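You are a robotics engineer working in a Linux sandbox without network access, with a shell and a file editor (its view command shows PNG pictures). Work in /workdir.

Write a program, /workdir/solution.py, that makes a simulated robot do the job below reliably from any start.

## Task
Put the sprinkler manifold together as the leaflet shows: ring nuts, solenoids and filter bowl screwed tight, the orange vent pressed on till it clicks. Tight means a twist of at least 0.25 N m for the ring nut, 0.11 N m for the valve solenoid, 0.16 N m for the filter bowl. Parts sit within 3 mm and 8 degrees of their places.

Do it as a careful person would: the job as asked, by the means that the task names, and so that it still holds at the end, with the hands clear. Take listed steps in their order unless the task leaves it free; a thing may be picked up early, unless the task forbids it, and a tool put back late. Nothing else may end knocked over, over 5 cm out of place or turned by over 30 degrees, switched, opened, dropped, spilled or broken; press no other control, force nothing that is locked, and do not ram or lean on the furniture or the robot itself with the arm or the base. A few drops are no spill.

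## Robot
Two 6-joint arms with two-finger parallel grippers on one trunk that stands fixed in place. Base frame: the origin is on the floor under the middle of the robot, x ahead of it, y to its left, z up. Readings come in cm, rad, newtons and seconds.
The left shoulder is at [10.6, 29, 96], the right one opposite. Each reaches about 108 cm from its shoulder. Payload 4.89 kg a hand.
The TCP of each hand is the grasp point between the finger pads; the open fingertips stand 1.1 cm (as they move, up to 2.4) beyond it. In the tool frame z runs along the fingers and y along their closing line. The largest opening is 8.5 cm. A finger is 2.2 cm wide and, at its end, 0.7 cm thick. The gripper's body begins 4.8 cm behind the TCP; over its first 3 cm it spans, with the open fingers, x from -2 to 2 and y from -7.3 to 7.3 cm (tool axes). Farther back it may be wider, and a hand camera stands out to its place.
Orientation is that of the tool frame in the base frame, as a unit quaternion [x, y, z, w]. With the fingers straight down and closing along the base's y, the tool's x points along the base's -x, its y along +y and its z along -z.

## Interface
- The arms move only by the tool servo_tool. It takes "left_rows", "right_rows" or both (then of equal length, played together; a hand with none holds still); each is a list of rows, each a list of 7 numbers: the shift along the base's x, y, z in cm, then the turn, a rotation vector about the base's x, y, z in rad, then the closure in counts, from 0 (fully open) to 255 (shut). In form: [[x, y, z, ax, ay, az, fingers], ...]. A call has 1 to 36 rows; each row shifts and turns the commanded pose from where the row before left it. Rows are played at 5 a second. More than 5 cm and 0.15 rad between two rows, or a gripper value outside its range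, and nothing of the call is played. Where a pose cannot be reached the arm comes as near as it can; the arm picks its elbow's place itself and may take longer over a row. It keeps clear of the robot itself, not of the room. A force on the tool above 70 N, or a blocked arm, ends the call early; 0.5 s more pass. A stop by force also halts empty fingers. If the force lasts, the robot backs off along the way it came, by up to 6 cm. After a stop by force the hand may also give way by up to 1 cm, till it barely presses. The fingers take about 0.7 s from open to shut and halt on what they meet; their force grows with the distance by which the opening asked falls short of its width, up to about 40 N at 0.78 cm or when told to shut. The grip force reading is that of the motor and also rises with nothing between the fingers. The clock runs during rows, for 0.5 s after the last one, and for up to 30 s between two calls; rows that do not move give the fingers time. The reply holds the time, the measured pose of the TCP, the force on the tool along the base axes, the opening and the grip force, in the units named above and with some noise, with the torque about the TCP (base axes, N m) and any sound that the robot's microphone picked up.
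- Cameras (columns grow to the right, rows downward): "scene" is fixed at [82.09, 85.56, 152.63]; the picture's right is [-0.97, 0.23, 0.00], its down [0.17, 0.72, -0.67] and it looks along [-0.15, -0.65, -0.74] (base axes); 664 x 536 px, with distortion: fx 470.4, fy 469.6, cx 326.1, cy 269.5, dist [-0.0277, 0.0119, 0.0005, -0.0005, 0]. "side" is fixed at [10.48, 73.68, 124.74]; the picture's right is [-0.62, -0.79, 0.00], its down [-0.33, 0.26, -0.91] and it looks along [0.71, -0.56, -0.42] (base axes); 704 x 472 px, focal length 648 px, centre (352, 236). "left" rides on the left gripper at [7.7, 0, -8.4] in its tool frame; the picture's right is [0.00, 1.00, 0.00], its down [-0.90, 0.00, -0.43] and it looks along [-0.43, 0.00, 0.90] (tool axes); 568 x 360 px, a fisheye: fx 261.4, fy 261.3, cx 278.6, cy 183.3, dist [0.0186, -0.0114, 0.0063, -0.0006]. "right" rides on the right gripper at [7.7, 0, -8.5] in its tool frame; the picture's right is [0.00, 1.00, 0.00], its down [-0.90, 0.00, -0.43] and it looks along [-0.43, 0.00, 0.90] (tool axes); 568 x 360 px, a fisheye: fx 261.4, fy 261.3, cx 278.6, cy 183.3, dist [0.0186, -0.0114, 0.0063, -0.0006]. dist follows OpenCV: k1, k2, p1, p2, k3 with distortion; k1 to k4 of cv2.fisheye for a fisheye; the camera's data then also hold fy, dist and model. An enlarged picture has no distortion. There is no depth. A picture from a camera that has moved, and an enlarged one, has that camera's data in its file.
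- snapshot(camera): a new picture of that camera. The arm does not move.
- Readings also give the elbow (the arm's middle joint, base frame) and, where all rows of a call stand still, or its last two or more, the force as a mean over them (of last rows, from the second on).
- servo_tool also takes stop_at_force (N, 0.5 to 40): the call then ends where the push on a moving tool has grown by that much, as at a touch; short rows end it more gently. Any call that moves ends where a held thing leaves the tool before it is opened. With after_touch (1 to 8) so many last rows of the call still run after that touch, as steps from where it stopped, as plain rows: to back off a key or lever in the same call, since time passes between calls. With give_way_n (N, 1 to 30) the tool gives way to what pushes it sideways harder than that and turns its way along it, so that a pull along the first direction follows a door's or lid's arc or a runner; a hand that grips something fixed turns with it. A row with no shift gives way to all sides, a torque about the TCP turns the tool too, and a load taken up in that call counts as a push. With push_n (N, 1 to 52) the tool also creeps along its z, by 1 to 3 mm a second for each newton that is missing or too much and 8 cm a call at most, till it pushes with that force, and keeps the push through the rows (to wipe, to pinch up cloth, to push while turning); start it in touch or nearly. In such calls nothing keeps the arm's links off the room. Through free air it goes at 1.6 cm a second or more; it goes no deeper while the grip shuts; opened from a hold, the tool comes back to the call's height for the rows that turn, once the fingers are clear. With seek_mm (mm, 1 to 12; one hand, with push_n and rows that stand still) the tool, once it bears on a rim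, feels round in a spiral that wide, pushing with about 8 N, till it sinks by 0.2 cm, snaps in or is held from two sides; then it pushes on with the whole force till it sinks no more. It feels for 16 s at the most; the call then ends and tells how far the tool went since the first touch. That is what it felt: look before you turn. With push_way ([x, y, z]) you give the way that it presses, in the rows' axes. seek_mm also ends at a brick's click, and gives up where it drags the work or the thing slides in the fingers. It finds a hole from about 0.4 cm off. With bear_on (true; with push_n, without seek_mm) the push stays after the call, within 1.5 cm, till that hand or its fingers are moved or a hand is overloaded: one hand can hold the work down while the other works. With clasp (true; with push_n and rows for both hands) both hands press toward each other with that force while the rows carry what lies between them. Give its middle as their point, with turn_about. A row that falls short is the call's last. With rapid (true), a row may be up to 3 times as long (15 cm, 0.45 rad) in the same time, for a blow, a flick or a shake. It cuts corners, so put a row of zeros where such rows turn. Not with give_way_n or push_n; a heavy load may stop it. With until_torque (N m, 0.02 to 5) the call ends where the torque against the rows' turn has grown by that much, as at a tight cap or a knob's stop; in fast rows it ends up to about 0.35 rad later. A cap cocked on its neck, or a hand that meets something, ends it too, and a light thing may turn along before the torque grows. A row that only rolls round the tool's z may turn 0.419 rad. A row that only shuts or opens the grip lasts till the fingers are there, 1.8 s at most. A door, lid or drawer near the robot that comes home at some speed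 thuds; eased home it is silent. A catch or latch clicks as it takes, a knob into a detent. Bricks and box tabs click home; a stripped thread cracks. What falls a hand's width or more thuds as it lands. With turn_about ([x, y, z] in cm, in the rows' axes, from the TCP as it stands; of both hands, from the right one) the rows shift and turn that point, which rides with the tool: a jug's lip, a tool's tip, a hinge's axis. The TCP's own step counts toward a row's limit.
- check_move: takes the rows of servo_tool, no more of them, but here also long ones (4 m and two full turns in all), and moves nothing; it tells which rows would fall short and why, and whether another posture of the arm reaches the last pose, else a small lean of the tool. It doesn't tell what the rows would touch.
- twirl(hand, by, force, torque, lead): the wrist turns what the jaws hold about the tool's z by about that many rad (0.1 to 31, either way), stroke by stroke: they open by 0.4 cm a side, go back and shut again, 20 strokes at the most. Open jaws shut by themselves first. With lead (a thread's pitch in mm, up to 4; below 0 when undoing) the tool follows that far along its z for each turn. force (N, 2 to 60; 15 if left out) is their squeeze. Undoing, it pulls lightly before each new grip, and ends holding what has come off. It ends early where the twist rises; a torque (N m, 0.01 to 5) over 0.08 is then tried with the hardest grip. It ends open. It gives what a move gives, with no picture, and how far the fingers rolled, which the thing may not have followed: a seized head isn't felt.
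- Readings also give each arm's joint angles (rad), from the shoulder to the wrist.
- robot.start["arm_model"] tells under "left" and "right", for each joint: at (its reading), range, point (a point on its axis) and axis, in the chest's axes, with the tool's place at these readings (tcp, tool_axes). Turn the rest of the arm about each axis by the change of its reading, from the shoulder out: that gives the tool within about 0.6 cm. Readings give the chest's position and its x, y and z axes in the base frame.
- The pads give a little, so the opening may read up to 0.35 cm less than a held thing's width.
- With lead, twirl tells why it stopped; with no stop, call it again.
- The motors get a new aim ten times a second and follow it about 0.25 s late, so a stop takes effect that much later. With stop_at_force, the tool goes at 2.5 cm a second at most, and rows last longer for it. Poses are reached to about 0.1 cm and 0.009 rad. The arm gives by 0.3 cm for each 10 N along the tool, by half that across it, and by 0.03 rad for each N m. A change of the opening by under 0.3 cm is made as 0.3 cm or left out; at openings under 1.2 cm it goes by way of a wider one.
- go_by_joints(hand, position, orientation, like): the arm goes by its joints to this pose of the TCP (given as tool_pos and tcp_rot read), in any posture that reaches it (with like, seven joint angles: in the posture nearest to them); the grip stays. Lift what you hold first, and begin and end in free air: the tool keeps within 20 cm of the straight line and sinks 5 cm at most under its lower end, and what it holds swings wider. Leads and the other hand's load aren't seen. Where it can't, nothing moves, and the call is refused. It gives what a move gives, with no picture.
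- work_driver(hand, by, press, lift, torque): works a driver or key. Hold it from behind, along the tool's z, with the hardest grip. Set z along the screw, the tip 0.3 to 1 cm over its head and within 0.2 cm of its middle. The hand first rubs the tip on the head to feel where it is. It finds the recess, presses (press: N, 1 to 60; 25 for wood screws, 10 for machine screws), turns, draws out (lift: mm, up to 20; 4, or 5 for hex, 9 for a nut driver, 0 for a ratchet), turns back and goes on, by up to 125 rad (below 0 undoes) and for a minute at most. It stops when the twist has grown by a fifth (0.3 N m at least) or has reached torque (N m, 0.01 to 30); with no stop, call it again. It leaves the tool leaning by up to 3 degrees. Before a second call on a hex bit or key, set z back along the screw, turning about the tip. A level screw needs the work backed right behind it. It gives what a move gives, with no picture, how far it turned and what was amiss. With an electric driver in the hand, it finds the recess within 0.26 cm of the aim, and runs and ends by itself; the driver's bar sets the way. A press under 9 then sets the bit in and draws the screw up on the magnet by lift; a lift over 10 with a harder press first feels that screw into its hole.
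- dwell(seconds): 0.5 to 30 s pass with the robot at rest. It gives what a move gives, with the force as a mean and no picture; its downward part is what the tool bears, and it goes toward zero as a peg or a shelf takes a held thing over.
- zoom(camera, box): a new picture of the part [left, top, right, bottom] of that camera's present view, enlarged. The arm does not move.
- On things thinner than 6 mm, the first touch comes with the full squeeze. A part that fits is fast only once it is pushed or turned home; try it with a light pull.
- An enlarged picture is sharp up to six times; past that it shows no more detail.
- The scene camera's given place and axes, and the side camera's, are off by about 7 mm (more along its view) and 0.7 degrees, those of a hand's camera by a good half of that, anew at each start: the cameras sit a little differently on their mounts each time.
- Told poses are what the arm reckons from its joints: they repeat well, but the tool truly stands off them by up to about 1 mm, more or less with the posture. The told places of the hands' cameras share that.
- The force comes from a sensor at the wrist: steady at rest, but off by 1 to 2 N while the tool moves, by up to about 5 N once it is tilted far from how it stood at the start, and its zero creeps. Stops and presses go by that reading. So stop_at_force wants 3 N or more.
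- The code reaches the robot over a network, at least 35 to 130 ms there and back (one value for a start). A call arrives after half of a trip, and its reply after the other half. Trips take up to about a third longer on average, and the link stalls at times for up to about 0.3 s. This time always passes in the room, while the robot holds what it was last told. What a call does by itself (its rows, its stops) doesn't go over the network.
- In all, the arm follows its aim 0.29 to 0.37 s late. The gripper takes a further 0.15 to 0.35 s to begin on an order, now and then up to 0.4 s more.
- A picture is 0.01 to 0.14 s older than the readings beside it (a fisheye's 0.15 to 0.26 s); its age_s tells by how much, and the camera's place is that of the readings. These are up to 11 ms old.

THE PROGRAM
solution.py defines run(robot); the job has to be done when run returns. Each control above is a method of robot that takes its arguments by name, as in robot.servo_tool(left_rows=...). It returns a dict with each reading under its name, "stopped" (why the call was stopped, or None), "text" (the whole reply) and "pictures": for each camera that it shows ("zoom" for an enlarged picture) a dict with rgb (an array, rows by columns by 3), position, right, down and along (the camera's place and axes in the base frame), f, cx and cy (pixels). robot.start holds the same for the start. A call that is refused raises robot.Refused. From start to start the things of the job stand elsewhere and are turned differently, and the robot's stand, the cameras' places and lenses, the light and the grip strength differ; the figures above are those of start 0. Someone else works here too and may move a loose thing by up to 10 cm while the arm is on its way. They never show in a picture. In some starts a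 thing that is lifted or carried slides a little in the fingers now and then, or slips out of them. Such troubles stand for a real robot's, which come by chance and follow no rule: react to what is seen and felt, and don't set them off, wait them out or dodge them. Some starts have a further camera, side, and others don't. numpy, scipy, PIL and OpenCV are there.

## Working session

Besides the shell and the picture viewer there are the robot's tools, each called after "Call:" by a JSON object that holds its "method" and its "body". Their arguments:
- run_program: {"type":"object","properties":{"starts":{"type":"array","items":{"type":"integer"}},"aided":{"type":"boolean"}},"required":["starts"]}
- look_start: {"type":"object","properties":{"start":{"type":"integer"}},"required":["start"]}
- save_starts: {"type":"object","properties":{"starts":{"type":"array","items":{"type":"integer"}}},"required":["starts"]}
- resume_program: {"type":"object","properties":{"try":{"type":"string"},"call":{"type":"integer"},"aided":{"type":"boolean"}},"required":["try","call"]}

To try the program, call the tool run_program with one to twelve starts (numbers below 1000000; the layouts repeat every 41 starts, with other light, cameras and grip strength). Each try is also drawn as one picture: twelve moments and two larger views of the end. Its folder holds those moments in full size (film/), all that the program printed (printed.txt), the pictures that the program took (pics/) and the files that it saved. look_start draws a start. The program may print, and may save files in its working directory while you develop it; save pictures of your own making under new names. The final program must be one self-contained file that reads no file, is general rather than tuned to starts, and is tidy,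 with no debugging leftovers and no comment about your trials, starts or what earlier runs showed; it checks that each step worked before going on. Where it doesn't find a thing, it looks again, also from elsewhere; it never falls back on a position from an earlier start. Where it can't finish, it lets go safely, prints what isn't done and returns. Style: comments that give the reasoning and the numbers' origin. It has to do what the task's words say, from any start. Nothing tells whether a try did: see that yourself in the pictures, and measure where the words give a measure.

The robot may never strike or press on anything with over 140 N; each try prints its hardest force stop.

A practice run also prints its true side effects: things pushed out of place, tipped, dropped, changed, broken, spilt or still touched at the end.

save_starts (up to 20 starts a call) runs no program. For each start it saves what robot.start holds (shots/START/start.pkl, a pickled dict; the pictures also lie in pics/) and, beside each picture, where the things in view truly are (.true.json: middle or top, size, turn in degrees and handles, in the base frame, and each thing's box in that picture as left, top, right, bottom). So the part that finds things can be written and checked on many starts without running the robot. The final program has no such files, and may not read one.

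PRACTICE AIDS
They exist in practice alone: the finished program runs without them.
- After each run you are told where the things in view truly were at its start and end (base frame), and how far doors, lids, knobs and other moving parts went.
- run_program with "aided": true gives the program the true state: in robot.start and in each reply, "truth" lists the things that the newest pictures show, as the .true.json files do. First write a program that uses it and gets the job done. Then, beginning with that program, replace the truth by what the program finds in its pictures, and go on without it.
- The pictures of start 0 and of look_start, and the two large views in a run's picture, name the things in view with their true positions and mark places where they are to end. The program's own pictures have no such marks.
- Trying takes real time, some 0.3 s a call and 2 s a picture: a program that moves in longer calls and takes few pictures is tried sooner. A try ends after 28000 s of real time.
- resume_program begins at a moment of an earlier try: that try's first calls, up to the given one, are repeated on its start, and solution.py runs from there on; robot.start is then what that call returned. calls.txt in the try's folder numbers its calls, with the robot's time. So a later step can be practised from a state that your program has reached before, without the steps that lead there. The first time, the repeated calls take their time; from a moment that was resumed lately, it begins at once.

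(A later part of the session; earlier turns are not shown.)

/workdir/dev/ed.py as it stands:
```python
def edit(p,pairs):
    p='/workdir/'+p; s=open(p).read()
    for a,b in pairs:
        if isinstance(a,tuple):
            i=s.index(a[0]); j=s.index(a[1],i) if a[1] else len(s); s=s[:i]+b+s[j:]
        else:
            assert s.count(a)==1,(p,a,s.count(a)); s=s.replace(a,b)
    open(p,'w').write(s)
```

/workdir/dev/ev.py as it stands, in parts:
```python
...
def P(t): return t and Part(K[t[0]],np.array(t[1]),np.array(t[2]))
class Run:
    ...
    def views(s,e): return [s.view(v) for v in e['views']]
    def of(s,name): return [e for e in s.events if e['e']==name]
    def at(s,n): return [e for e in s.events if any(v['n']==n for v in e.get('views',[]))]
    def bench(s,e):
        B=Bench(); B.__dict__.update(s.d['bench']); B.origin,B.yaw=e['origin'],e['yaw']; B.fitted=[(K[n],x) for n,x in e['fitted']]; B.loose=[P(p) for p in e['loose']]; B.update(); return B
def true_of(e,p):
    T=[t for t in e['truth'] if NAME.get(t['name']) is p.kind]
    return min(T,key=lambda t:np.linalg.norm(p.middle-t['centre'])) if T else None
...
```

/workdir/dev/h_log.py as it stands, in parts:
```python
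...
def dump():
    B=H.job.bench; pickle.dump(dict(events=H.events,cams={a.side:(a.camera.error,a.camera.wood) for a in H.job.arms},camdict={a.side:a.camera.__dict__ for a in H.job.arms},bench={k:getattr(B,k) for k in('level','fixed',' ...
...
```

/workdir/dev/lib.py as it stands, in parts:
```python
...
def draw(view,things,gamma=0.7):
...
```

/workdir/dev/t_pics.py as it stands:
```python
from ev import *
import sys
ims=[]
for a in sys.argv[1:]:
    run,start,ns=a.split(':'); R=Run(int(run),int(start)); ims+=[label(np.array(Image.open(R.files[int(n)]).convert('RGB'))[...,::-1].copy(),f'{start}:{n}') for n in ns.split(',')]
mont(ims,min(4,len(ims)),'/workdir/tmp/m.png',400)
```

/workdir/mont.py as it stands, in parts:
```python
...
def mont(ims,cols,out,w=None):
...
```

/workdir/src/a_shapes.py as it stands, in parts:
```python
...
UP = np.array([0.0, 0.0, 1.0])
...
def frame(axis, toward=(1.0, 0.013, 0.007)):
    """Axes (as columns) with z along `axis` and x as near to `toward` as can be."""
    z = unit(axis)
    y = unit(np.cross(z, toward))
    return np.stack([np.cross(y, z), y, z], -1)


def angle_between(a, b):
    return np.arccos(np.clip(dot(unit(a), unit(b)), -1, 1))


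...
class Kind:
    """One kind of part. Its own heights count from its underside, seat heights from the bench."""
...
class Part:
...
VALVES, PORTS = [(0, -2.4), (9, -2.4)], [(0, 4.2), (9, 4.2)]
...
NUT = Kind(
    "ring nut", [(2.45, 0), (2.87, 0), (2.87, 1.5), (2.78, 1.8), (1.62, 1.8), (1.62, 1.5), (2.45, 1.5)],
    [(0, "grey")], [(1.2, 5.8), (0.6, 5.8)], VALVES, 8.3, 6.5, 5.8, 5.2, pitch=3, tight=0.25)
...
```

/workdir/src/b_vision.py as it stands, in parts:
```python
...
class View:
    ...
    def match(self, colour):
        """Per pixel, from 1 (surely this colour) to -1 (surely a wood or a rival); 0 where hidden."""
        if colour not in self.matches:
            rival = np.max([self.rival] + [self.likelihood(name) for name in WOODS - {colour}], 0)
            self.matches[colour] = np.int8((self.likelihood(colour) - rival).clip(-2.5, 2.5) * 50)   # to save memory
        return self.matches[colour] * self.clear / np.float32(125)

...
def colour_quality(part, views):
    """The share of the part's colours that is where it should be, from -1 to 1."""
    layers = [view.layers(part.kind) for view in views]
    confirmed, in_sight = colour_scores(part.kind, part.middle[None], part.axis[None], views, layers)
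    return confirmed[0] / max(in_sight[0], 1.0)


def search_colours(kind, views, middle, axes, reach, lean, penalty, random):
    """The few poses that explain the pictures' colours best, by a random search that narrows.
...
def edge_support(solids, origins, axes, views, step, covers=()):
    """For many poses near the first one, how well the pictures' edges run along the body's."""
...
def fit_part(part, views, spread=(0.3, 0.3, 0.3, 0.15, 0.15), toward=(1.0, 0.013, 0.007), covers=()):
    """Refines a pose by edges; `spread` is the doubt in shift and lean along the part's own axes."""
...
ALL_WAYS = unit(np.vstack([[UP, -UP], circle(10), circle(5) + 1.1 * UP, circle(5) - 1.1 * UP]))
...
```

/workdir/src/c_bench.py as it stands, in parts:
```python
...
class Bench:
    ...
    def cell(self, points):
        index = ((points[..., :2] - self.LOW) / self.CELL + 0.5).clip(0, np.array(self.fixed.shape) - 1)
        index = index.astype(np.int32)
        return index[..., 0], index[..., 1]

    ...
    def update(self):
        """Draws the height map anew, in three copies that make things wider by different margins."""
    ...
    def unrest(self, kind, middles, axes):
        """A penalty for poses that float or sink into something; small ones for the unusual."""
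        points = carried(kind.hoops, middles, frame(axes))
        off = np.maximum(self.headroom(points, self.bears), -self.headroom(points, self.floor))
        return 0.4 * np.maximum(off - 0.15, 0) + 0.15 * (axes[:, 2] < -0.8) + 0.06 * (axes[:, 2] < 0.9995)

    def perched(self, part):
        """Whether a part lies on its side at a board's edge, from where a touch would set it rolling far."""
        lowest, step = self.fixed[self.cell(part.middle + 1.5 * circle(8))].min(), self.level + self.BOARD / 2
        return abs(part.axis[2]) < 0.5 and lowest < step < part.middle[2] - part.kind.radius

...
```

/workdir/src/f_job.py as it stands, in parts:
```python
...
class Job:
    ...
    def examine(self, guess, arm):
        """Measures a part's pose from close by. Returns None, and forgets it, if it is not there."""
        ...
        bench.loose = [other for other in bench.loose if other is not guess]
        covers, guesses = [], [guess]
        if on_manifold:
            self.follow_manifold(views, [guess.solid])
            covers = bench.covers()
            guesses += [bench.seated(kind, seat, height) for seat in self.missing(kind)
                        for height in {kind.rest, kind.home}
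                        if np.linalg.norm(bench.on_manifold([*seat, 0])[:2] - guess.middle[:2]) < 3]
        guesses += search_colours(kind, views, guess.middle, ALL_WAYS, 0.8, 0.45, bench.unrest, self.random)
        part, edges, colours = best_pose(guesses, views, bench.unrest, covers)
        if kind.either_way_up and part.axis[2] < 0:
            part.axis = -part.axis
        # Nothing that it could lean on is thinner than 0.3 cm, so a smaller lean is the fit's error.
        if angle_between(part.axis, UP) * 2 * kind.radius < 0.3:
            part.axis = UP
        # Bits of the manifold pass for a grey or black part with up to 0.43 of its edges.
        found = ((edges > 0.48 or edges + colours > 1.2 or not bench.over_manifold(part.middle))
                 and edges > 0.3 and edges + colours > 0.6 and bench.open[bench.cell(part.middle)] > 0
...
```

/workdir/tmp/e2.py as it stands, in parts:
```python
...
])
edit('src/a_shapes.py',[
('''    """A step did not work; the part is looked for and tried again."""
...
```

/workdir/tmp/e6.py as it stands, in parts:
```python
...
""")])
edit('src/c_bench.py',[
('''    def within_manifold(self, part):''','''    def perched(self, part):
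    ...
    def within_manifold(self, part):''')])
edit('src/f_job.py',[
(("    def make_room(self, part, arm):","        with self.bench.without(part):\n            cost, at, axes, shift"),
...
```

```bash
cd /workdir/dev; cat > t_n1.py <<'E'
from ev import *
ims=[]
for run,start,n in ((33,180,193),(33,174,194),(33,174,218)):
    R=Run(run,start); e=[x for x in R.at(n) if x['e']=='examine'][0]; V=R.views(e); p=P(e['r'][0]); t=true_of(e,p); print(t,e['r'])
    B=R.bench(e)
    q=Part(NUT,np.array(t['centre']),-UP); q2,ed=fit_part(q,V,(.3,.3,.3,.002,.002)); print('true',q2.middle-q.middle,ed,colour_quality(q2,V),B.unrest(NUT,q2.middle[None],q2.axis[None]))
    ims+=[draw(V[0],[]),draw(V[0],[q2]),draw(V[2],[q2]),draw(V[2],[p])]
mont(ims,4,'/workdir/tmp/m.png',420)
E
python3 t_n1.py
```

```text
{'name': 'ring nut', 'centre': [93.6, 3.5, 74.9], 'size': [5.8, 5.8, 1.8], 'yaw': 102.0, 'tilt': 180, 'foot_top_z': [74.0, 75.8]} (('ring nut', array([93.83,  3.14, 75.26]), array([ 0.13, -0.12,  0.98])), 0.28249913454055786, np.float64(0.3293933781388586))
true [-0.05 -0.07 -0.  ] 0.4100445806980133 0.3362428053471456 [0.21]
{'name': 'ring nut', 'centre': [85.9, 20.0, 79.7], 'size': [5.8, 5.8, 1.8], 'yaw': -7.0, 'tilt': 160, 'foot_top_z': [77.5, 81.8]} (('ring nut', array([78.6 , 38.62, 77.39]), array([0.28, 0.51, 0.82])), 0.3028664290904999, np.float64(0.4338144581968448))
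true [0. 0. 0.] 0.0 0.0 [1.25]
{'name': 'ring nut', 'centre': [87.6, 40.3, 74.9], 'size': [5.8, 5.8, 1.8], 'yaw': 120.0, 'tilt': 180, 'foot_top_z': [74.0, 75.8]} (('ring nut', array([87.78, 40.24, 75.09]), array([0., 0., 1.])), 0.47398409247398376, np.float64(0.6509935219288078))
true [ 0.15 -0.05 -0.03] 0.6650139093399048 0.7112209707804622 [0.63]
```

View /workdir/tmp/m.png

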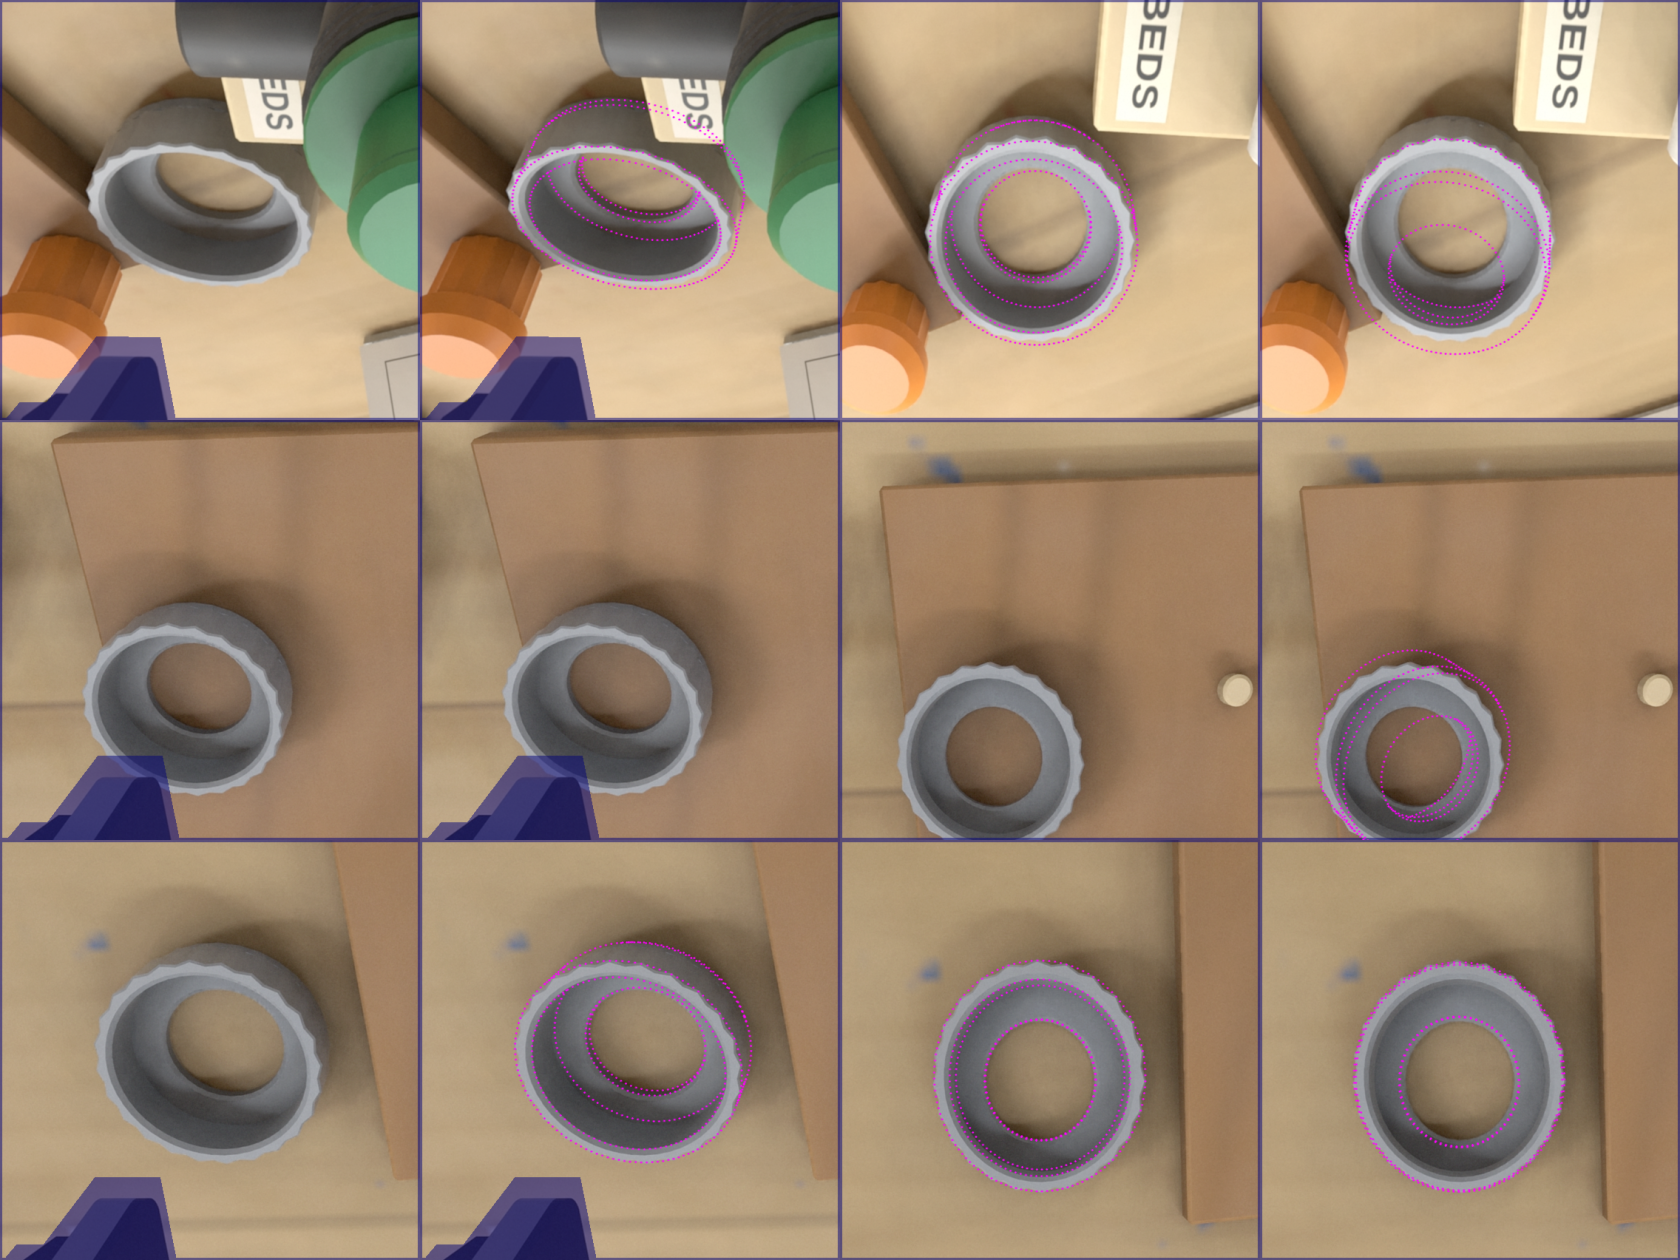

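```bash
cd /workdir/dev; python3 - <<'E'
from ev import *
R=Run(33,174); last=None
for e in R.events:
    for t in e['truth']:
        if ('board' in t['name'] and t['centre'][1]>20 or 'screen' in t['name']):
            k=(t['name'],tuple(np.round(t['centre'])))
            if k not in (last or set()): print(e['e'],e['call'],e.get('views',[{}])[0].get('n'),t['name'],t['centre'],t.get('tilt')); last=(last or set())|{k}
E
sed -n '553,575p' ../runs/033_start174/calls.txt | cut -c1-150; python3 t_pics.py 033:174:197,198,199,200,201,202,203,204
```

```text
parts 41 0 filter screen [85.3, 55.3, 78.1] 0
pre 52 22 parts board [83.0, 46.5, 75.0] 0
load 568 201 filter screen [80.3, 63.6, 78.1] 0
load 568 201 parts board [78.8, 54.6, 75.0] 0
man 755 260 filter screen [74.6, 66.6, 75.8] 105
553 1197.9 s servo_tool
554 1200.5 s servo_tool
555 1200.6 s zoom
556 1207.0 s servo_tool
557 1208.5 s servo_tool
558 1208.7 s zoom
559 1209.5 s zoom
560 1211.5 s servo_tool
561 1214.9 s servo_tool
562 1217.1 s servo_tool
563 1218.2 s servo_tool
564 1223.2 s servo_tool
565 1224.4 s servo_tool
566 1225.4 s servo_tool
567 1228.4 s servo_tool
568 1229.9 s servo_tool
569 1230.0 s zoom
570 1231.7 s servo_tool
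571 1233.4 s servo_tool
572 1235.0 s servo_tool
573 1236.7 s servo_tool
574 1237.8 s servo_tool
575 1240.8 s servo_tool
```

View /workdir/tmp/m.png

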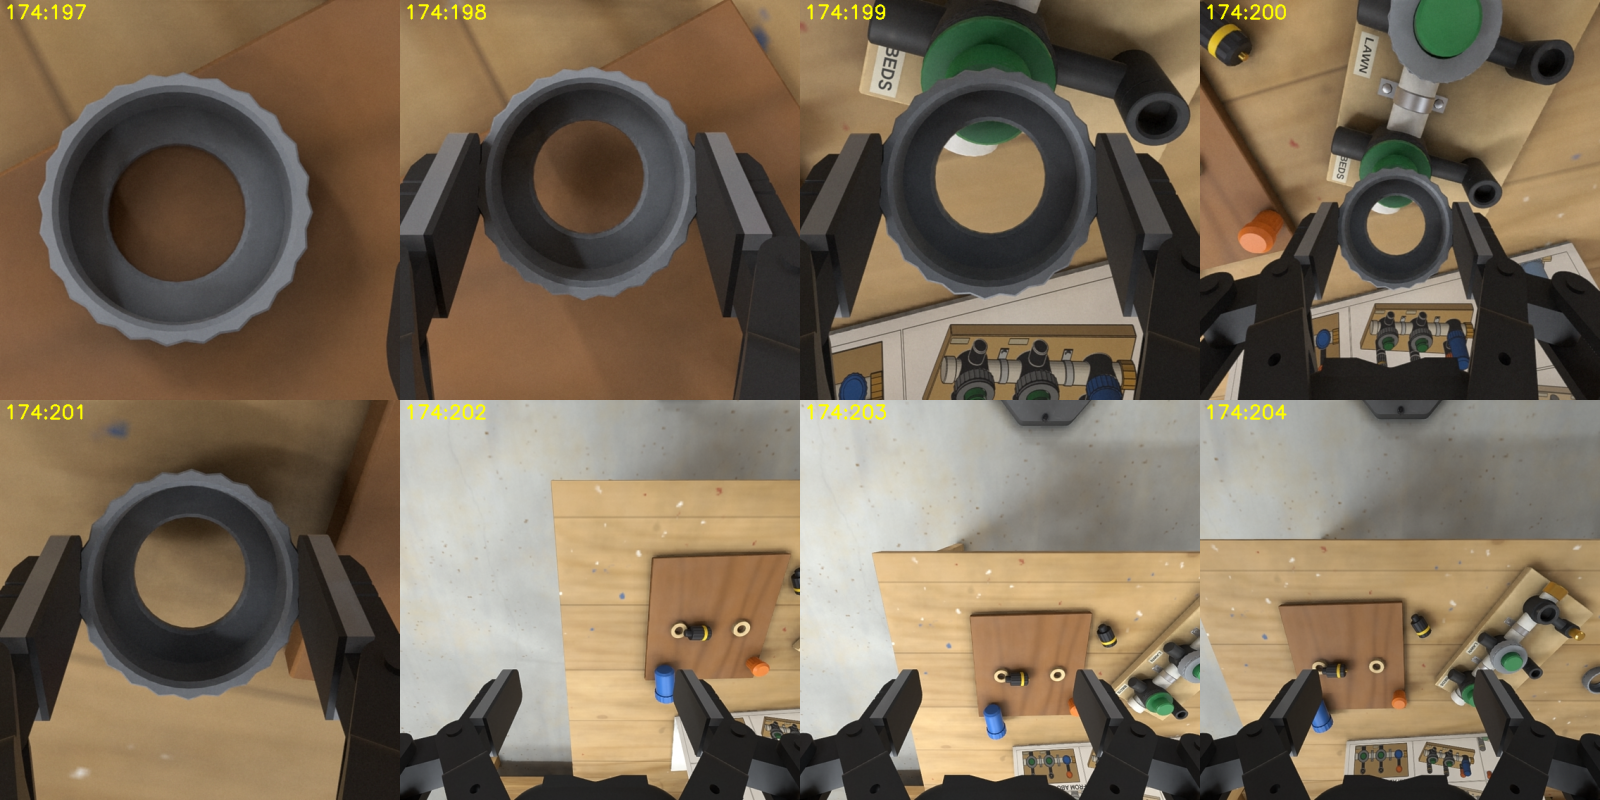

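```bash
cd /workdir/dev; cat > t_n2.py <<'E'
from ev import *
ims=[]
for run,start,n,c in ((33,180,193,None),(33,174,194,(78.6,38.4,76.1)),(33,174,218,None)):
    R=Run(run,start); e=[x for x in R.at(n) if x['e']=='examine'][0]; V=R.views(e); p=P(e['r'][0]); t=true_of(e,p)
    for ri,ro,pl in ((2.45,2.87,1.5),(2.4,2.87,1.5),(2.5,2.87,1.5),(2.55,2.87,1.5),(2.5,2.82,1.5),(2.5,2.82,1.4),(2.5,2.82,1.6)):
        k=Kind('n',[(ri,0),(ro,0),(ro,1.5),(2.78,1.8),(1.62,1.8),(1.62,pl),(ri,pl)],NUT.paint,NUT.holds,VALVES,0,0,0,0)
        q=Part(k,np.array(c or t['centre']),-UP); q2,ed=fit_part(q,V,(.3,.3,.3,.05,.05)); q2,ed=fit_part(q2,V,(.3,.3,.3,.05,.05)); print(n,ri,ro,pl,q2.middle-q.middle,round(ed,2))
    q2.kind=NUT; print([round(colour_quality(q2,[v]),2) for v in V])
    for v in (V[0],V[2]): ims+=[draw(v,[q2]),cv2.cvtColor(np.uint8(127+120*v.match('grey')),cv2.COLOR_GRAY2BGR)]
mont(ims,4,'/workdir/tmp/m.png',400)
E
python3 t_n2.py
```

```text
193 2.45 2.87 1.5 [-0.16 -0.1   0.  ] 0.54
193 2.4 2.87 1.5 [-0.16 -0.09  0.02] 0.52
193 2.5 2.87 1.5 [-0.17 -0.11 -0.  ] 0.53
193 2.55 2.87 1.5 [-0.17 -0.13 -0.01] 0.61
193 2.5 2.82 1.5 [-0.16 -0.11 -0.01] 0.58
193 2.5 2.82 1.4 [-0.16 -0.11 -0.05] 0.52
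193 2.5 2.82 1.6 [-0.15 -0.11  0.02] 0.52
[np.float64(0.11), np.float64(0.46), np.float64(0.45)]
194 2.45 2.87 1.5 [ 0.22 -0.05 -0.06] 0.64
194 2.4 2.87 1.5 [ 0.2  -0.06  0.01] 0.6
194 2.5 2.87 1.5 [ 0.24 -0.05 -0.1 ] 0.68
194 2.55 2.87 1.5 [ 0.22 -0.07 -0.05] 0.65
194 2.5 2.82 1.5 [ 0.23 -0.04 -0.04] 0.68
194 2.5 2.82 1.4 [ 0.23 -0.04 -0.08] 0.65
194 2.5 2.82 1.6 [ 0.23 -0.05 -0.06] 0.68
[np.float64(0.77), np.float64(0.79), np.float64(0.82)]
218 2.45 2.87 1.5 [ 0.17 -0.06 -0.06] 0.69
218 2.4 2.87 1.5 [ 0.17 -0.07 -0.02] 0.63
218 2.5 2.87 1.5 [ 0.18 -0.07 -0.1 ] 0.72
218 2.55 2.87 1.5 [ 0.17 -0.07 -0.02] 0.6
218 2.5 2.82 1.5 [ 0.17 -0.06 -0.08] 0.7
218 2.5 2.82 1.4 [ 0.18 -0.06 -0.15] 0.73
218 2.5 2.82 1.6 [ 0.17 -0.06 -0.14] 0.7
[np.float64(0.61), np.float64(0.68), np.float64(0.86)]
```

View /workdir/tmp/m.png

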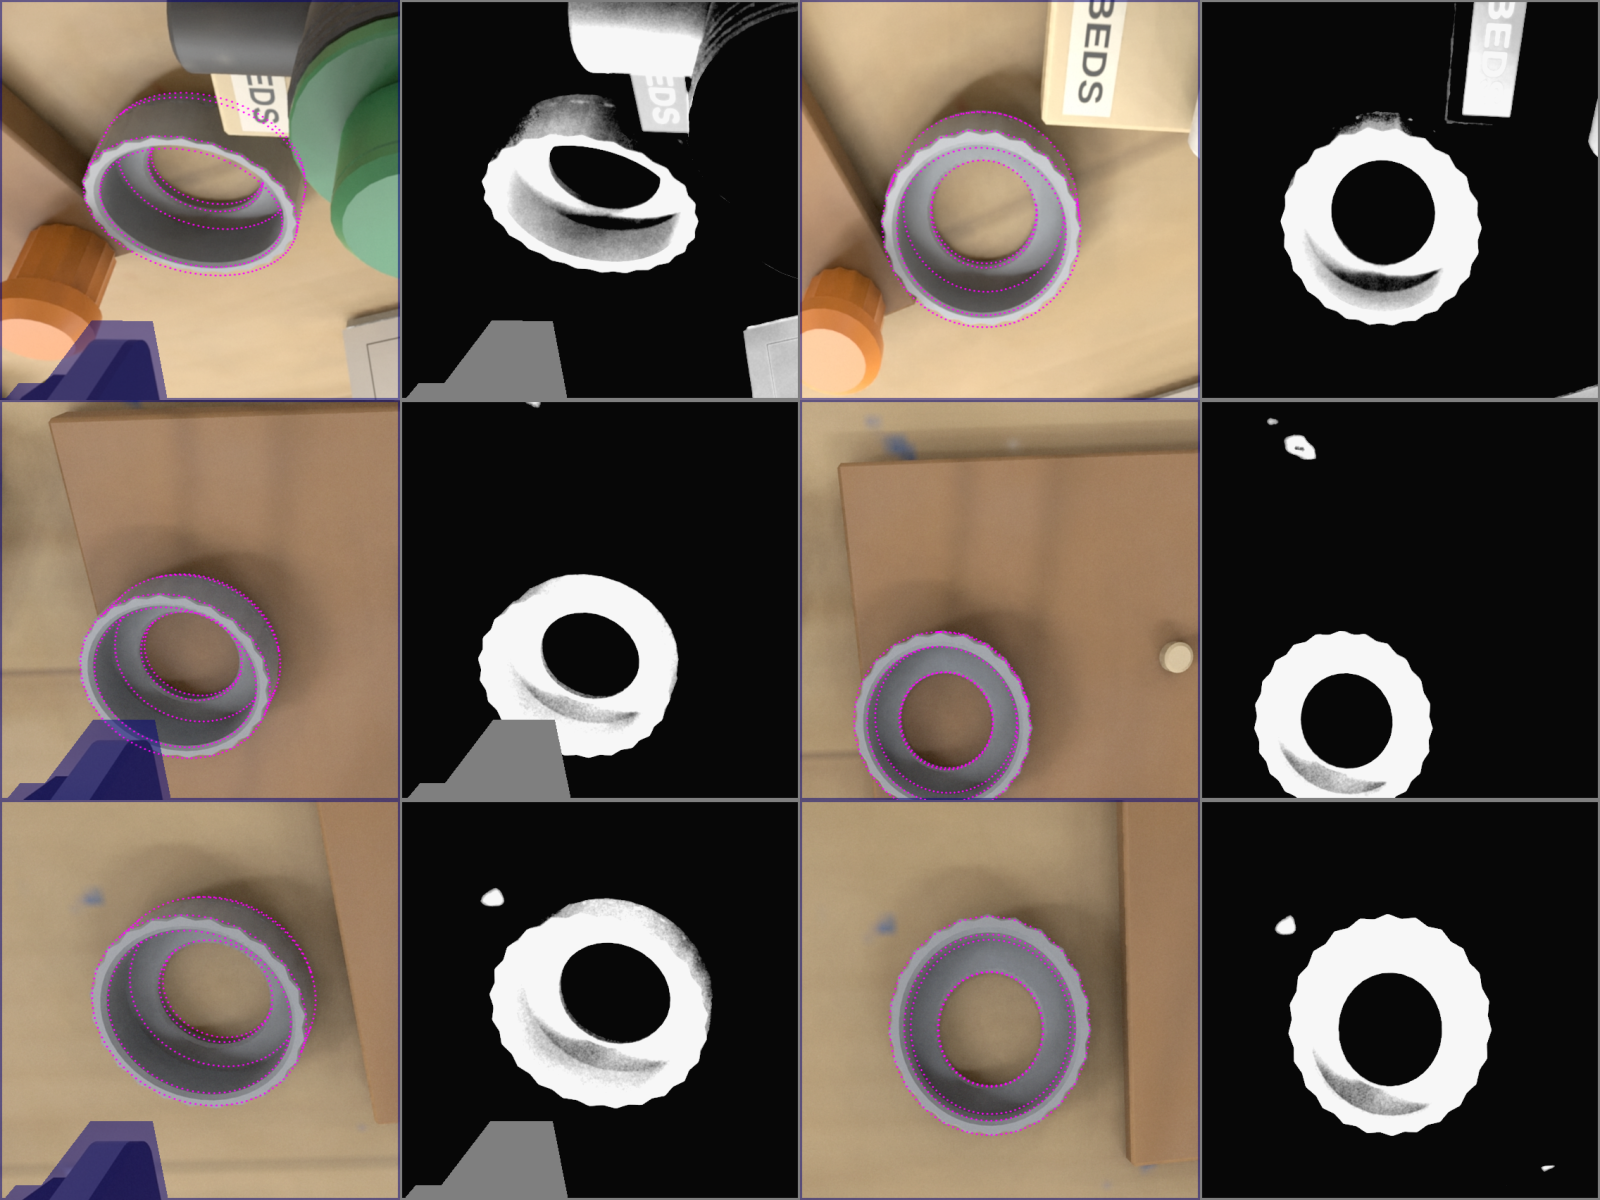

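```bash
cd /workdir; python3 - <<'E'
import sys; sys.path.insert(0,'dev')
from ed import edit
edit('src/a_shapes.py',[("[(2.45, 0), (2.87, 0), (2.87, 1.5), (2.78, 1.8), (1.62, 1.8), (1.62, 1.5), (2.45, 1.5)]","[(2.5, 0), (2.87, 0), (2.87, 1.5), (2.78, 1.8), (1.62, 1.8), (1.62, 1.5), (2.5, 1.5)]")])
edit('src/c_bench.py',[("""    def perched(self, part):""",'''    def standing(self, kind, views, near):
        """Where, within 2.4 cm of this place, the edges best fit a part on its foot and one on its head."""
        places = near[:2] + np.array([(0, 0), *itertools.product(np.arange(-2.4, 2.5, 0.12), repeat=2)])
        middles = np.c_[places, self.floor[self.cell(places)] + kind.height / 2]
        supports = (edge_support([kind.solid], middles, np.tile(frame(axis), (len(middles), 1, 1)), views, 0.15)
                    for axis in (UP, -UP))
        return [Part(kind, middles[support.argmax()], axis) for support, axis in zip(supports, (UP, -UP))]

    def perched(self, part):''')])
edit('src/f_job.py',[("""        guesses += search_colours(kind, views, guess.middle, ALL_WAYS, 0.8, 0.45, bench.unrest, self.random)
""","""        by_colour = search_colours(kind, views, guess.middle, ALL_WAYS, 0.8, 0.45, bench.unrest, self.random)
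        guesses += by_colour + bench.standing(kind, views, by_colour[0].middle)
""")])
E
cd dev; cat > t_ex.py <<'E'
from ev import *
import sys,re
class A:
    def park(s): pass
    def look_closely(s,*a): return s.v
LAST={}
_bp=best_pose
def one(d):
    import lib
    run,start=map(int,re.findall(r'(\d+)_start(\d+)',d)[0]); out=[]
    try: R=Run(run,start)
    except Exception as x: return out
    def bp(*a,**k): LAST['r']=r=_bp(*a,**k); return r
    lib.best_pose=bp
    for i,e in enumerate(R.of('examine')):
        old=P(e['r'][0]); t=true_of(e,old)
        if t is not None and np.linalg.norm(np.array(t['centre'])-P(e['guess']).middle)>4.5: t=None
        good=t is not None and np.linalg.norm(old.middle-t['centre'])<.4 and t['tilt']<100 and e['r'][1]>.6
        if good and i%8: continue
        if t is None and i%3: continue
        J=Job.__new__(Job); J.bench=R.bench(e); J.bench.origin,J.bench.yaw=e['after']['origin'],e['after']['yaw']; J.bench.update(); J.left=J.right=a=A(); a.v=R.views(e); J.random=np.random.default_rng(0); J.follow_manifold=lambda *a:None
        r=J.examine(P(e['guess']),a); p,ed,c=LAST['r']
        was=any(np.allclose(x[1],old.middle) for x in e['after']['loose'][:1])
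        def err(p):
            if t is None: return 9,0
            dt=abs(np.degrees(angle_between(p.axis,UP))-t['tilt'])
            if p.kind.either_way_up: dt=min(dt,abs(180-np.degrees(angle_between(p.axis,UP))-t['tilt']))
            return round(float(np.linalg.norm(p.middle-t['centre'])),2),round(dt)
        out.append(dict(id=f"{run}:{start}:{e['views'][0]['n']} {p.kind.name}",tilt=t and t['tilt'],old=(was,*err(old),round(e['r'][1],2),round(float(e['r'][2]),2)),new=(bool(r),*err(p),round(ed,2),round(float(c),2))))
    return out
def verdict(r,x):
    ok=x[1]<.5 and x[2]<15
    return ('right' if ok else 'WRONG') if x[0] else ('missed' if r['tilt'] is not None else 'none')
if __name__=='__main__':
    ds=[d for d in sorted(glob.glob('/workdir/runs/0*_start*')) if int(os.path.basename(d)[:3]) in map(int,sys.argv[1:]) and os.path.exists(d+'/log.pkl')]
    rows=sum(Pool(2).map(one,ds,1),[]); pickle.dump(rows,open('/workdir/tmp/ex.pkl','wb'))
    import collections; print(collections.Counter((verdict(r,r['old']),verdict(r,r['new'])) for r in rows))
    for r in rows:
        a,b=verdict(r,r['old']),verdict(r,r['new'])
        if a!=b or b=='WRONG' : print(r['id'],r['tilt'],a,r['old'][1:],b,r['new'][1:])
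E
time OMP_NUM_THREADS=1 timeout 570 python3 t_ex.py 33
```

```text
Counter({('WRONG', 'WRONG'): 106, ('right', 'right'): 49, ('none', 'none'): 27, ('missed', 'missed'): 11, ('missed', 'right'): 3, ('WRONG', 'right'): 1, ('none', 'WRONG'): 1, ('missed', 'WRONG'): 1})
33:164:26 diaphragm 1 WRONG (3.68, 1, 0.91, 0.8) WRONG (3.68, 1, 0.9, 0.81)
33:164:36 diaphragm 1 WRONG (3.66, 1, 0.79, 0.78) WRONG (3.65, 1, 0.81, 0.77)
33:164:60 spring 90 WRONG (0.7, 3, 0.77, 0.3) WRONG (0.7, 9, 0.64, 0.31)
33:164:63 spring 90 WRONG (0.94, 30, 0.57, 0.36) WRONG (0.95, 30, 0.57, 0.37)
33:164:104 spring 174 WRONG (1.53, 6, 0.81, 0.77) WRONG (1.51, 6, 0.81, 0.77)
33:164:248 bonnet None WRONG (9, 0, 0.87, 0.98) WRONG (9, 0, 0.87, 0.98)
33:164:286 ring nut 0 WRONG (0.6, 0, 0.76, 0.64) WRONG (0.6, 0, 0.76, 0.64)
33:164:295 solenoid 0 WRONG (1.37, 0, 0.87, 0.46) WRONG (1.38, 0, 0.87, 0.46)
33:164:302 solenoid 0 WRONG (3.51, 0, 0.85, 0.57) WRONG (3.5, 0, 0.86, 0.56)
33:164:315 solenoid 1 WRONG (1.16, 1, 0.87, 0.39) WRONG (1.16, 1, 0.87, 0.39)
33:164:322 solenoid 0 WRONG (3.29, 0, 0.83, 0.61) WRONG (3.29, 0, 0.84, 0.62)
33:164:336 filter screen 0 WRONG (3.89, 0, 0.83, 0.45) WRONG (3.89, 0, 0.84, 0.45)
33:164:345 filter bowl 0 WRONG (1.21, 0, 0.89, 0.73) WRONG (1.21, 0, 0.89, 0.73)
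33:164:443 filter screen 0 WRONG (3.96, 0, 0.91, 0.49) WRONG (3.96, 0, 0.91, 0.48)
33:164:452 air vent 0 WRONG (1.07, 0, 0.69, 0.91) WRONG (1.08, 0, 0.72, 0.93)
33:166:26 diaphragm 1 WRONG (3.75, 1, 0.75, 0.78) WRONG (3.75, 1, 0.75, 0.78)
33:166:36 diaphragm 1 WRONG (3.82, 1, 0.68, 0.68) WRONG (3.85, 1, 0.69, 0.68)
33:166:124 spring 90 WRONG (0.18, 21, 0.55, 0.53) WRONG (0.22, 16, 0.57, 0.49)
33:166:130 spring 90 WRONG (0.67, 12, 0.52, 0.6) WRONG (0.62, 5, 0.61, 0.57)
33:166:133 spring 90 WRONG (0.74, 0, 0.72, 0.61) WRONG (0.74, 1, 0.73, 0.6)
33:166:160 spring 166 WRONG (1.39, 14, 0.83, 0.76) WRONG (1.41, 14, 0.82, 0.78)
33:166:247 bonnet None WRONG (9, 0, 0.81, 0.96) WRONG (9, 0, 0.82, 0.96)
33:166:268 ring nut 3 WRONG (1.3, 3, 0.83, 0.69) WRONG (1.3, 3, 0.84, 0.7)
33:166:288 ring nut 0 WRONG (0.67, 0, 0.72, 0.64) WRONG (0.67, 0, 0.72, 0.64)
33:166:312 ring nut 3 WRONG (1.4, 3, 0.74, 0.84) WRONG (1.4, 3, 0.73, 0.83)
33:166:325 ring nut None WRONG (9, 0, 0.79, 0.72) WRONG (9, 0, 0.79, 0.73)
33:166:329 ring nut 0 WRONG (0.7, 0, 0.78, 0.65) WRONG (0.7, 0, 0.78, 0.64)
33:166:366 solenoid 1 WRONG (1.35, 1, 0.84, 0.45) WRONG (1.36, 1, 0.83, 0.46)
33:166:373 solenoid 0 WRONG (3.43, 0, 0.8, 0.56) WRONG (3.43, 0, 0.8, 0.57)
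33:166:386 solenoid 1 WRONG (1.14, 1, 0.75, 0.41) WRONG (1.14, 1, 0.76, 0.41)
33:166:393 solenoid 1 WRONG (3.39, 1, 0.8, 0.5) WRONG (3.41, 1, 0.79, 0.53)
33:166:407 filter screen 0 WRONG (3.84, 0, 0.8, 0.47) WRONG (3.84, 0, 0.81, 0.47)
33:166:416 filter bowl 1 WRONG (1.11, 1, 0.81, 0.78) WRONG (1.11, 1, 0.81, 0.77)
33:166:436 filter bowl None WRONG (9, 0, 0.7, 0.88) WRONG (9, 0, 0.68, 0.89)
33:166:456 filter screen 1 WRONG (4.03, 1, 0.78, 0.44) WRONG (4.03, 1, 0.79, 0.44)
33:166:465 filter bowl 1 WRONG (1.39, 1, 0.76, 0.85) WRONG (1.39, 1, 0.76, 0.85)
33:166:474 filter bowl None WRONG (9, 0, 0.77, 0.85) WRONG (9, 0, 0.77, 0.85)
33:166:478 filter bowl 0 WRONG (0.66, 0, 0.67, 0.83) WRONG (0.66, 0, 0.67, 0.84)
33:166:487 air vent 1 WRONG (0.99, 1, 0.66, 0.88) WRONG (0.99, 1, 0.66, 0.88)
33:169:26 diaphragm 0 WRONG (3.57, 0, 0.9, 0.8) WRONG (3.57, 0, 0.9, 0.8)
33:169:36 diaphragm 0 WRONG (3.69, 0, 0.89, 0.79) WRONG (3.69, 0, 0.89, 0.79)
33:169:82 spring 178 WRONG (1.53, 2, 0.77, 0.66) WRONG (1.4, 2, 0.78, 0.63)
33:169:112 spring 1 WRONG (1.41, 1, 0.78, 0.76) WRONG (1.41, 1, 0.79, 0.75)
33:169:239 ring nut None WRONG (9, 0, 0.84, 0.73) WRONG (9, 0, 0.84, 0.73)
33:169:243 ring nut 0 WRONG (0.65, 0, 0.77, 0.63) WRONG (0.66, 0, 0.77, 0.63)
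33:169:264 ring nut 3 WRONG (1.2, 3, 0.85, 0.8) WRONG (1.22, 3, 0.82, 0.83)
33:169:281 ring nut 0 WRONG (0.64, 0, 0.79, 0.64) WRONG (0.64, 0, 0.8, 0.63)
33:169:290 solenoid 0 WRONG (1.17, 0, 0.87, 0.38) WRONG (1.17, 0, 0.87, 0.38)
33:169:297 solenoid 0 WRONG (3.3, 0, 0.84, 0.59) WRONG (3.3, 0, 0.84, 0.59)
33:169:310 solenoid 1 WRONG (1.28, 1, 0.87, 0.44) WRONG (1.28, 1, 0.87, 0.44)
33:169:317 solenoid 0 WRONG (3.38, 0, 0.84, 0.56) WRONG (3.38, 0, 0.84, 0.56)
33:169:331 filter screen 1 WRONG (3.96, 1, 0.92, 0.47) WRONG (3.96, 1, 0.92, 0.47)
33:169:345 filter bowl 0 WRONG (1.17, 0, 0.89, 0.79) WRONG (1.17, 0, 0.9, 0.8)
33:169:356 filter bowl 0 WRONG (0.69, 0, 0.85, 0.85) WRONG (0.69, 0, 0.85, 0.85)
33:169:365 air vent 1 WRONG (1.12, 1, 0.74, 0.62) WRONG (1.12, 1, 0.75, 0.62)
33:174:26 diaphragm 0 WRONG (3.62, 0, 0.93, 0.8) WRONG (3.62, 0, 0.93, 0.8)
33:174:36 diaphragm 0 WRONG (3.61, 0, 0.81, 0.7) WRONG (3.63, 0, 0.81, 0.7)
33:174:46 spring 1 WRONG (4.44, 1, 0.71, 0.72) WRONG (4.41, 1, 0.77, 0.74)
33:174:56 spring 1 WRONG (4.35, 1, 0.76, 0.72) WRONG (4.33, 1, 0.76, 0.73)
33:174:68 bonnet 2 WRONG (3.3, 2, 0.89, 0.99) WRONG (3.3, 2, 0.89, 0.99)
33:174:86 bonnet 180 WRONG (1.12, 180, 0.51, 0.64) right (0.17, 1, 0.77, 0.73)
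33:174:100 bonnet 180 missed (1.01, 154, 0.46, 0.62) right (0.17, 1, 0.74, 0.73)
33:174:129 bonnet None WRONG (9, 0, 0.9, 0.98) WRONG (9, 0, 0.9, 0.98)
33:174:150 ring nut 180 missed (0.43, 13, 0.4, 0.52) right (0.2, 1, 0.62, 0.43)
33:174:153 ring nut 180 missed (0.44, 13, 0.42, 0.52) right (0.14, 1, 0.59, 0.43)
33:174:176 ring nut 0 WRONG (0.57, 0, 0.82, 0.62) WRONG (0.57, 0, 0.82, 0.62)
33:174:212 ring nut 180 WRONG (0.44, 180, 0.41, 0.59) WRONG (0.38, 180, 0.45, 0.62)
33:174:218 ring nut 180 WRONG (0.26, 180, 0.47, 0.65) WRONG (0.18, 180, 0.51, 0.64)
33:174:221 ring nut 180 WRONG (2.27, 180, 0.34, 0.46) WRONG (2.18, 180, 0.45, 0.6)
33:174:254 ring nut None none (9, 0, 0.24, 0.21) WRONG (9, 0, 0.72, 0.91)
33:174:274 ring nut None WRONG (9, 0, 0.82, 0.73) WRONG (9, 0, 0.82, 0.74)
33:174:278 ring nut 0 WRONG (0.58, 0, 0.78, 0.62) WRONG (0.57, 0, 0.79, 0.62)
33:174:287 solenoid 0 WRONG (1.16, 0, 0.82, 0.56) WRONG (1.17, 0, 0.83, 0.56)
33:174:294 solenoid 0 WRONG (3.44, 0, 0.75, 0.61) WRONG (3.44, 0, 0.75, 0.61)
33:174:307 solenoid 0 WRONG (1.38, 0, 0.86, 0.53) WRONG (1.38, 0, 0.86, 0.53)
33:174:314 solenoid 0 WRONG (3.26, 0, 0.87, 0.57) WRONG (3.26, 0, 0.87, 0.58)
33:180:26 diaphragm 1 WRONG (3.53, 1, 0.87, 0.77) WRONG (3.52, 1, 0.87, 0.77)
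33:180:36 diaphragm 1 WRONG (3.63, 1, 0.85, 0.65) WRONG (3.63, 1, 0.85, 0.65)
33:180:58 spring 3 WRONG (1.36, 3, 0.78, 0.77) WRONG (1.39, 3, 0.83, 0.78)
33:180:119 bonnet None WRONG (9, 0, 0.84, 0.96) WRONG (9, 0, 0.83, 0.96)
33:180:160 ring nut 0 WRONG (0.68, 0, 0.71, 0.62) WRONG (0.68, 0, 0.7, 0.6)
33:180:193 ring nut 180 missed (0.56, 170, 0.28, 0.33) WRONG (0.22, 180, 0.46, 0.25)
33:180:260 solenoid None WRONG (9, 0, 0.85, 0.5) WRONG (9, 0, 0.86, 0.5)
33:180:266 solenoid 0 WRONG (1.07, 0, 0.81, 0.3) WRONG (1.08, 0, 0.81, 0.3)
33:180:273 solenoid 1 WRONG (3.36, 1, 0.84, 0.51) WRONG (3.35, 1, 0.82, 0.53)
33:180:291 solenoid 0 WRONG (1.18, 0, 0.85, 0.25) WRONG (1.18, 0, 0.86, 0.25)
33:180:298 solenoid 1 WRONG (3.47, 1, 0.81, 0.47) WRONG (3.44, 1, 0.83, 0.45)
33:180:312 filter screen 0 WRONG (3.84, 0, 0.89, 0.44) WRONG (3.84, 0, 0.89, 0.44)
33:180:321 filter bowl 1 WRONG (1.14, 1, 0.88, 0.78) WRONG (1.15, 1, 0.88, 0.78)
33:180:359 filter screen 1 WRONG (4.16, 1, 0.88, 0.41) WRONG (4.16, 1, 0.89, 0.42)
33:180:368 filter bowl 1 WRONG (1.37, 1, 0.89, 0.77) WRONG (1.37, 1, 0.89, 0.77)
33:180:375 filter bowl None WRONG (9, 0, 0.73, 0.82) WRONG (9, 0, 0.72, 0.82)
33:180:379 filter bowl 0 WRONG (0.61, 0, 0.81, 0.81) WRONG (0.61, 0, 0.81, 0.81)
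33:180:389 air vent None WRONG (9, 0, 0.64, 0.98) WRONG (9, 0, 0.63, 0.97)
33:185:26 diaphragm 1 WRONG (3.55, 1, 0.9, 0.82) WRONG (3.55, 1, 0.9, 0.82)
33:185:36 diaphragm 2 WRONG (3.75, 2, 0.8, 0.8) WRONG (3.77, 2, 0.81, 0.79)
33:185:57 spring 4 WRONG (1.43, 4, 0.84, 0.81) WRONG (1.44, 4, 0.83, 0.81)
33:185:73 spring 0 WRONG (4.44, 0, 0.77, 0.79) WRONG (4.45, 0, 0.78, 0.79)
33:185:134 spring 1 WRONG (1.61, 1, 0.82, 0.76) WRONG (1.61, 1, 0.82, 0.76)
33:185:141 spring 0 WRONG (4.42, 0, 0.8, 0.76) WRONG (4.42, 0, 0.8, 0.76)
33:185:185 bonnet None WRONG (9, 0, 0.89, 0.99) WRONG (9, 0, 0.89, 0.99)
33:185:199 ring nut 0 WRONG (0.64, 0, 0.79, 0.6) WRONG (0.64, 0, 0.79, 0.6)
33:185:220 ring nut 1 WRONG (1.43, 1, 0.81, 0.85) WRONG (1.43, 1, 0.81, 0.86)
33:185:233 ring nut None WRONG (9, 0, 0.79, 0.73) WRONG (9, 0, 0.79, 0.73)
33:185:237 ring nut 0 WRONG (0.62, 0, 0.79, 0.62) WRONG (0.61, 0, 0.77, 0.62)
33:185:246 solenoid 0 WRONG (1.28, 0, 0.85, 0.54) WRONG (1.28, 0, 0.85, 0.54)
33:185:253 solenoid 0 WRONG (3.4, 0, 0.85, 0.61) WRONG (3.4, 0, 0.86, 0.61)
33:185:266 solenoid 1 WRONG (0.81, 1, 0.81, 0.7) WRONG (0.8, 1, 0.82, 0.68)
33:185:273 solenoid 1 WRONG (3.39, 1, 0.83, 0.62) WRONG (3.39, 1, 0.82, 0.63)
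33:185:287 filter screen 1 WRONG (3.97, 1, 0.84, 0.43) WRONG (3.97, 1, 0.85, 0.43)
33:185:296 filter bowl 1 WRONG (1.14, 1, 0.88, 0.82) WRONG (1.14, 1, 0.88, 0.82)
33:185:307 filter bowl 0 WRONG (0.64, 0, 0.84, 0.86) WRONG (0.64, 0, 0.83, 0.85)
real	3m51.031s
user	7m13.224s
sys	0m0.650s
```

```bash
cd /workdir; sed -i 's/+ 0.15 \* (axes\[:, 2\] < -0.8)/+ 0.03 * (axes[:, 2] < -0.8)/' src/c_bench.py; cd dev; sed -i "s/t=true_of(e,old)/t=true_of(e['after'],old)/; s/if good and i%8: continue/if good and i%5: continue/" t_ex.py; time OMP_NUM_THREADS=1 timeout 570 python3 t_ex.py 33 32 | cut -c1-150 | head -50
```

```text
Counter({('right', 'right'): 160, ('none', 'none'): 32, ('missed', 'missed'): 10, ('missed', 'right'): 6, ('WRONG', 'right'): 4, ('WRONG', 'WRONG'): 2
33:164:63 spring 90 WRONG (0.59, 30, 0.57, 0.36) WRONG (0.45, 19, 0.58, 0.31)
33:166:124 spring 90 WRONG (0.18, 21, 0.55, 0.53) right (0.17, 2, 0.55, 0.52)
33:166:130 spring 90 right (0.37, 12, 0.52, 0.6) WRONG (0.41, 58, 0.55, 0.62)
33:166:439 filter screen 18 missed (0.64, 12, 0.42, 0.44) right (0.45, 7, 0.51, 0.52)
33:174:86 bonnet 180 WRONG (1.12, 180, 0.51, 0.64) right (0.17, 1, 0.78, 0.74)
33:174:100 bonnet 180 missed (1.01, 154, 0.46, 0.62) right (0.18, 1, 0.74, 0.73)
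33:174:150 ring nut 180 missed (0.43, 13, 0.4, 0.52) right (0.2, 1, 0.62, 0.43)
33:174:153 ring nut 180 missed (0.44, 13, 0.42, 0.52) right (0.14, 1, 0.6, 0.42)
33:174:194 ring nut 180 WRONG (1.31, 145, 0.3, 0.43) right (0.27, 1, 0.68, 0.8)
33:174:212 ring nut 180 WRONG (0.44, 180, 0.41, 0.59) WRONG (0.38, 180, 0.45, 0.62)
33:174:218 ring nut 180 WRONG (0.26, 180, 0.47, 0.65) missed (0.2, 1, 0.69, 0.75)
33:174:221 ring nut 180 WRONG (0.79, 180, 0.34, 0.46) right (0.23, 2, 0.53, 0.74)
33:174:254 ring nut 14 missed (1.74, 95, 0.24, 0.21) right (0.16, 1, 0.72, 0.91)
33:180:193 ring nut 180 missed (0.56, 170, 0.28, 0.33) right (0.22, 1, 0.55, 0.35)
33:185:51 spring 31 right (0.19, 4, 0.64, 0.68) WRONG (0.23, 16, 0.55, 0.74)
real	4m7.636s
user	7m43.413s
sys	0m0.751s
```

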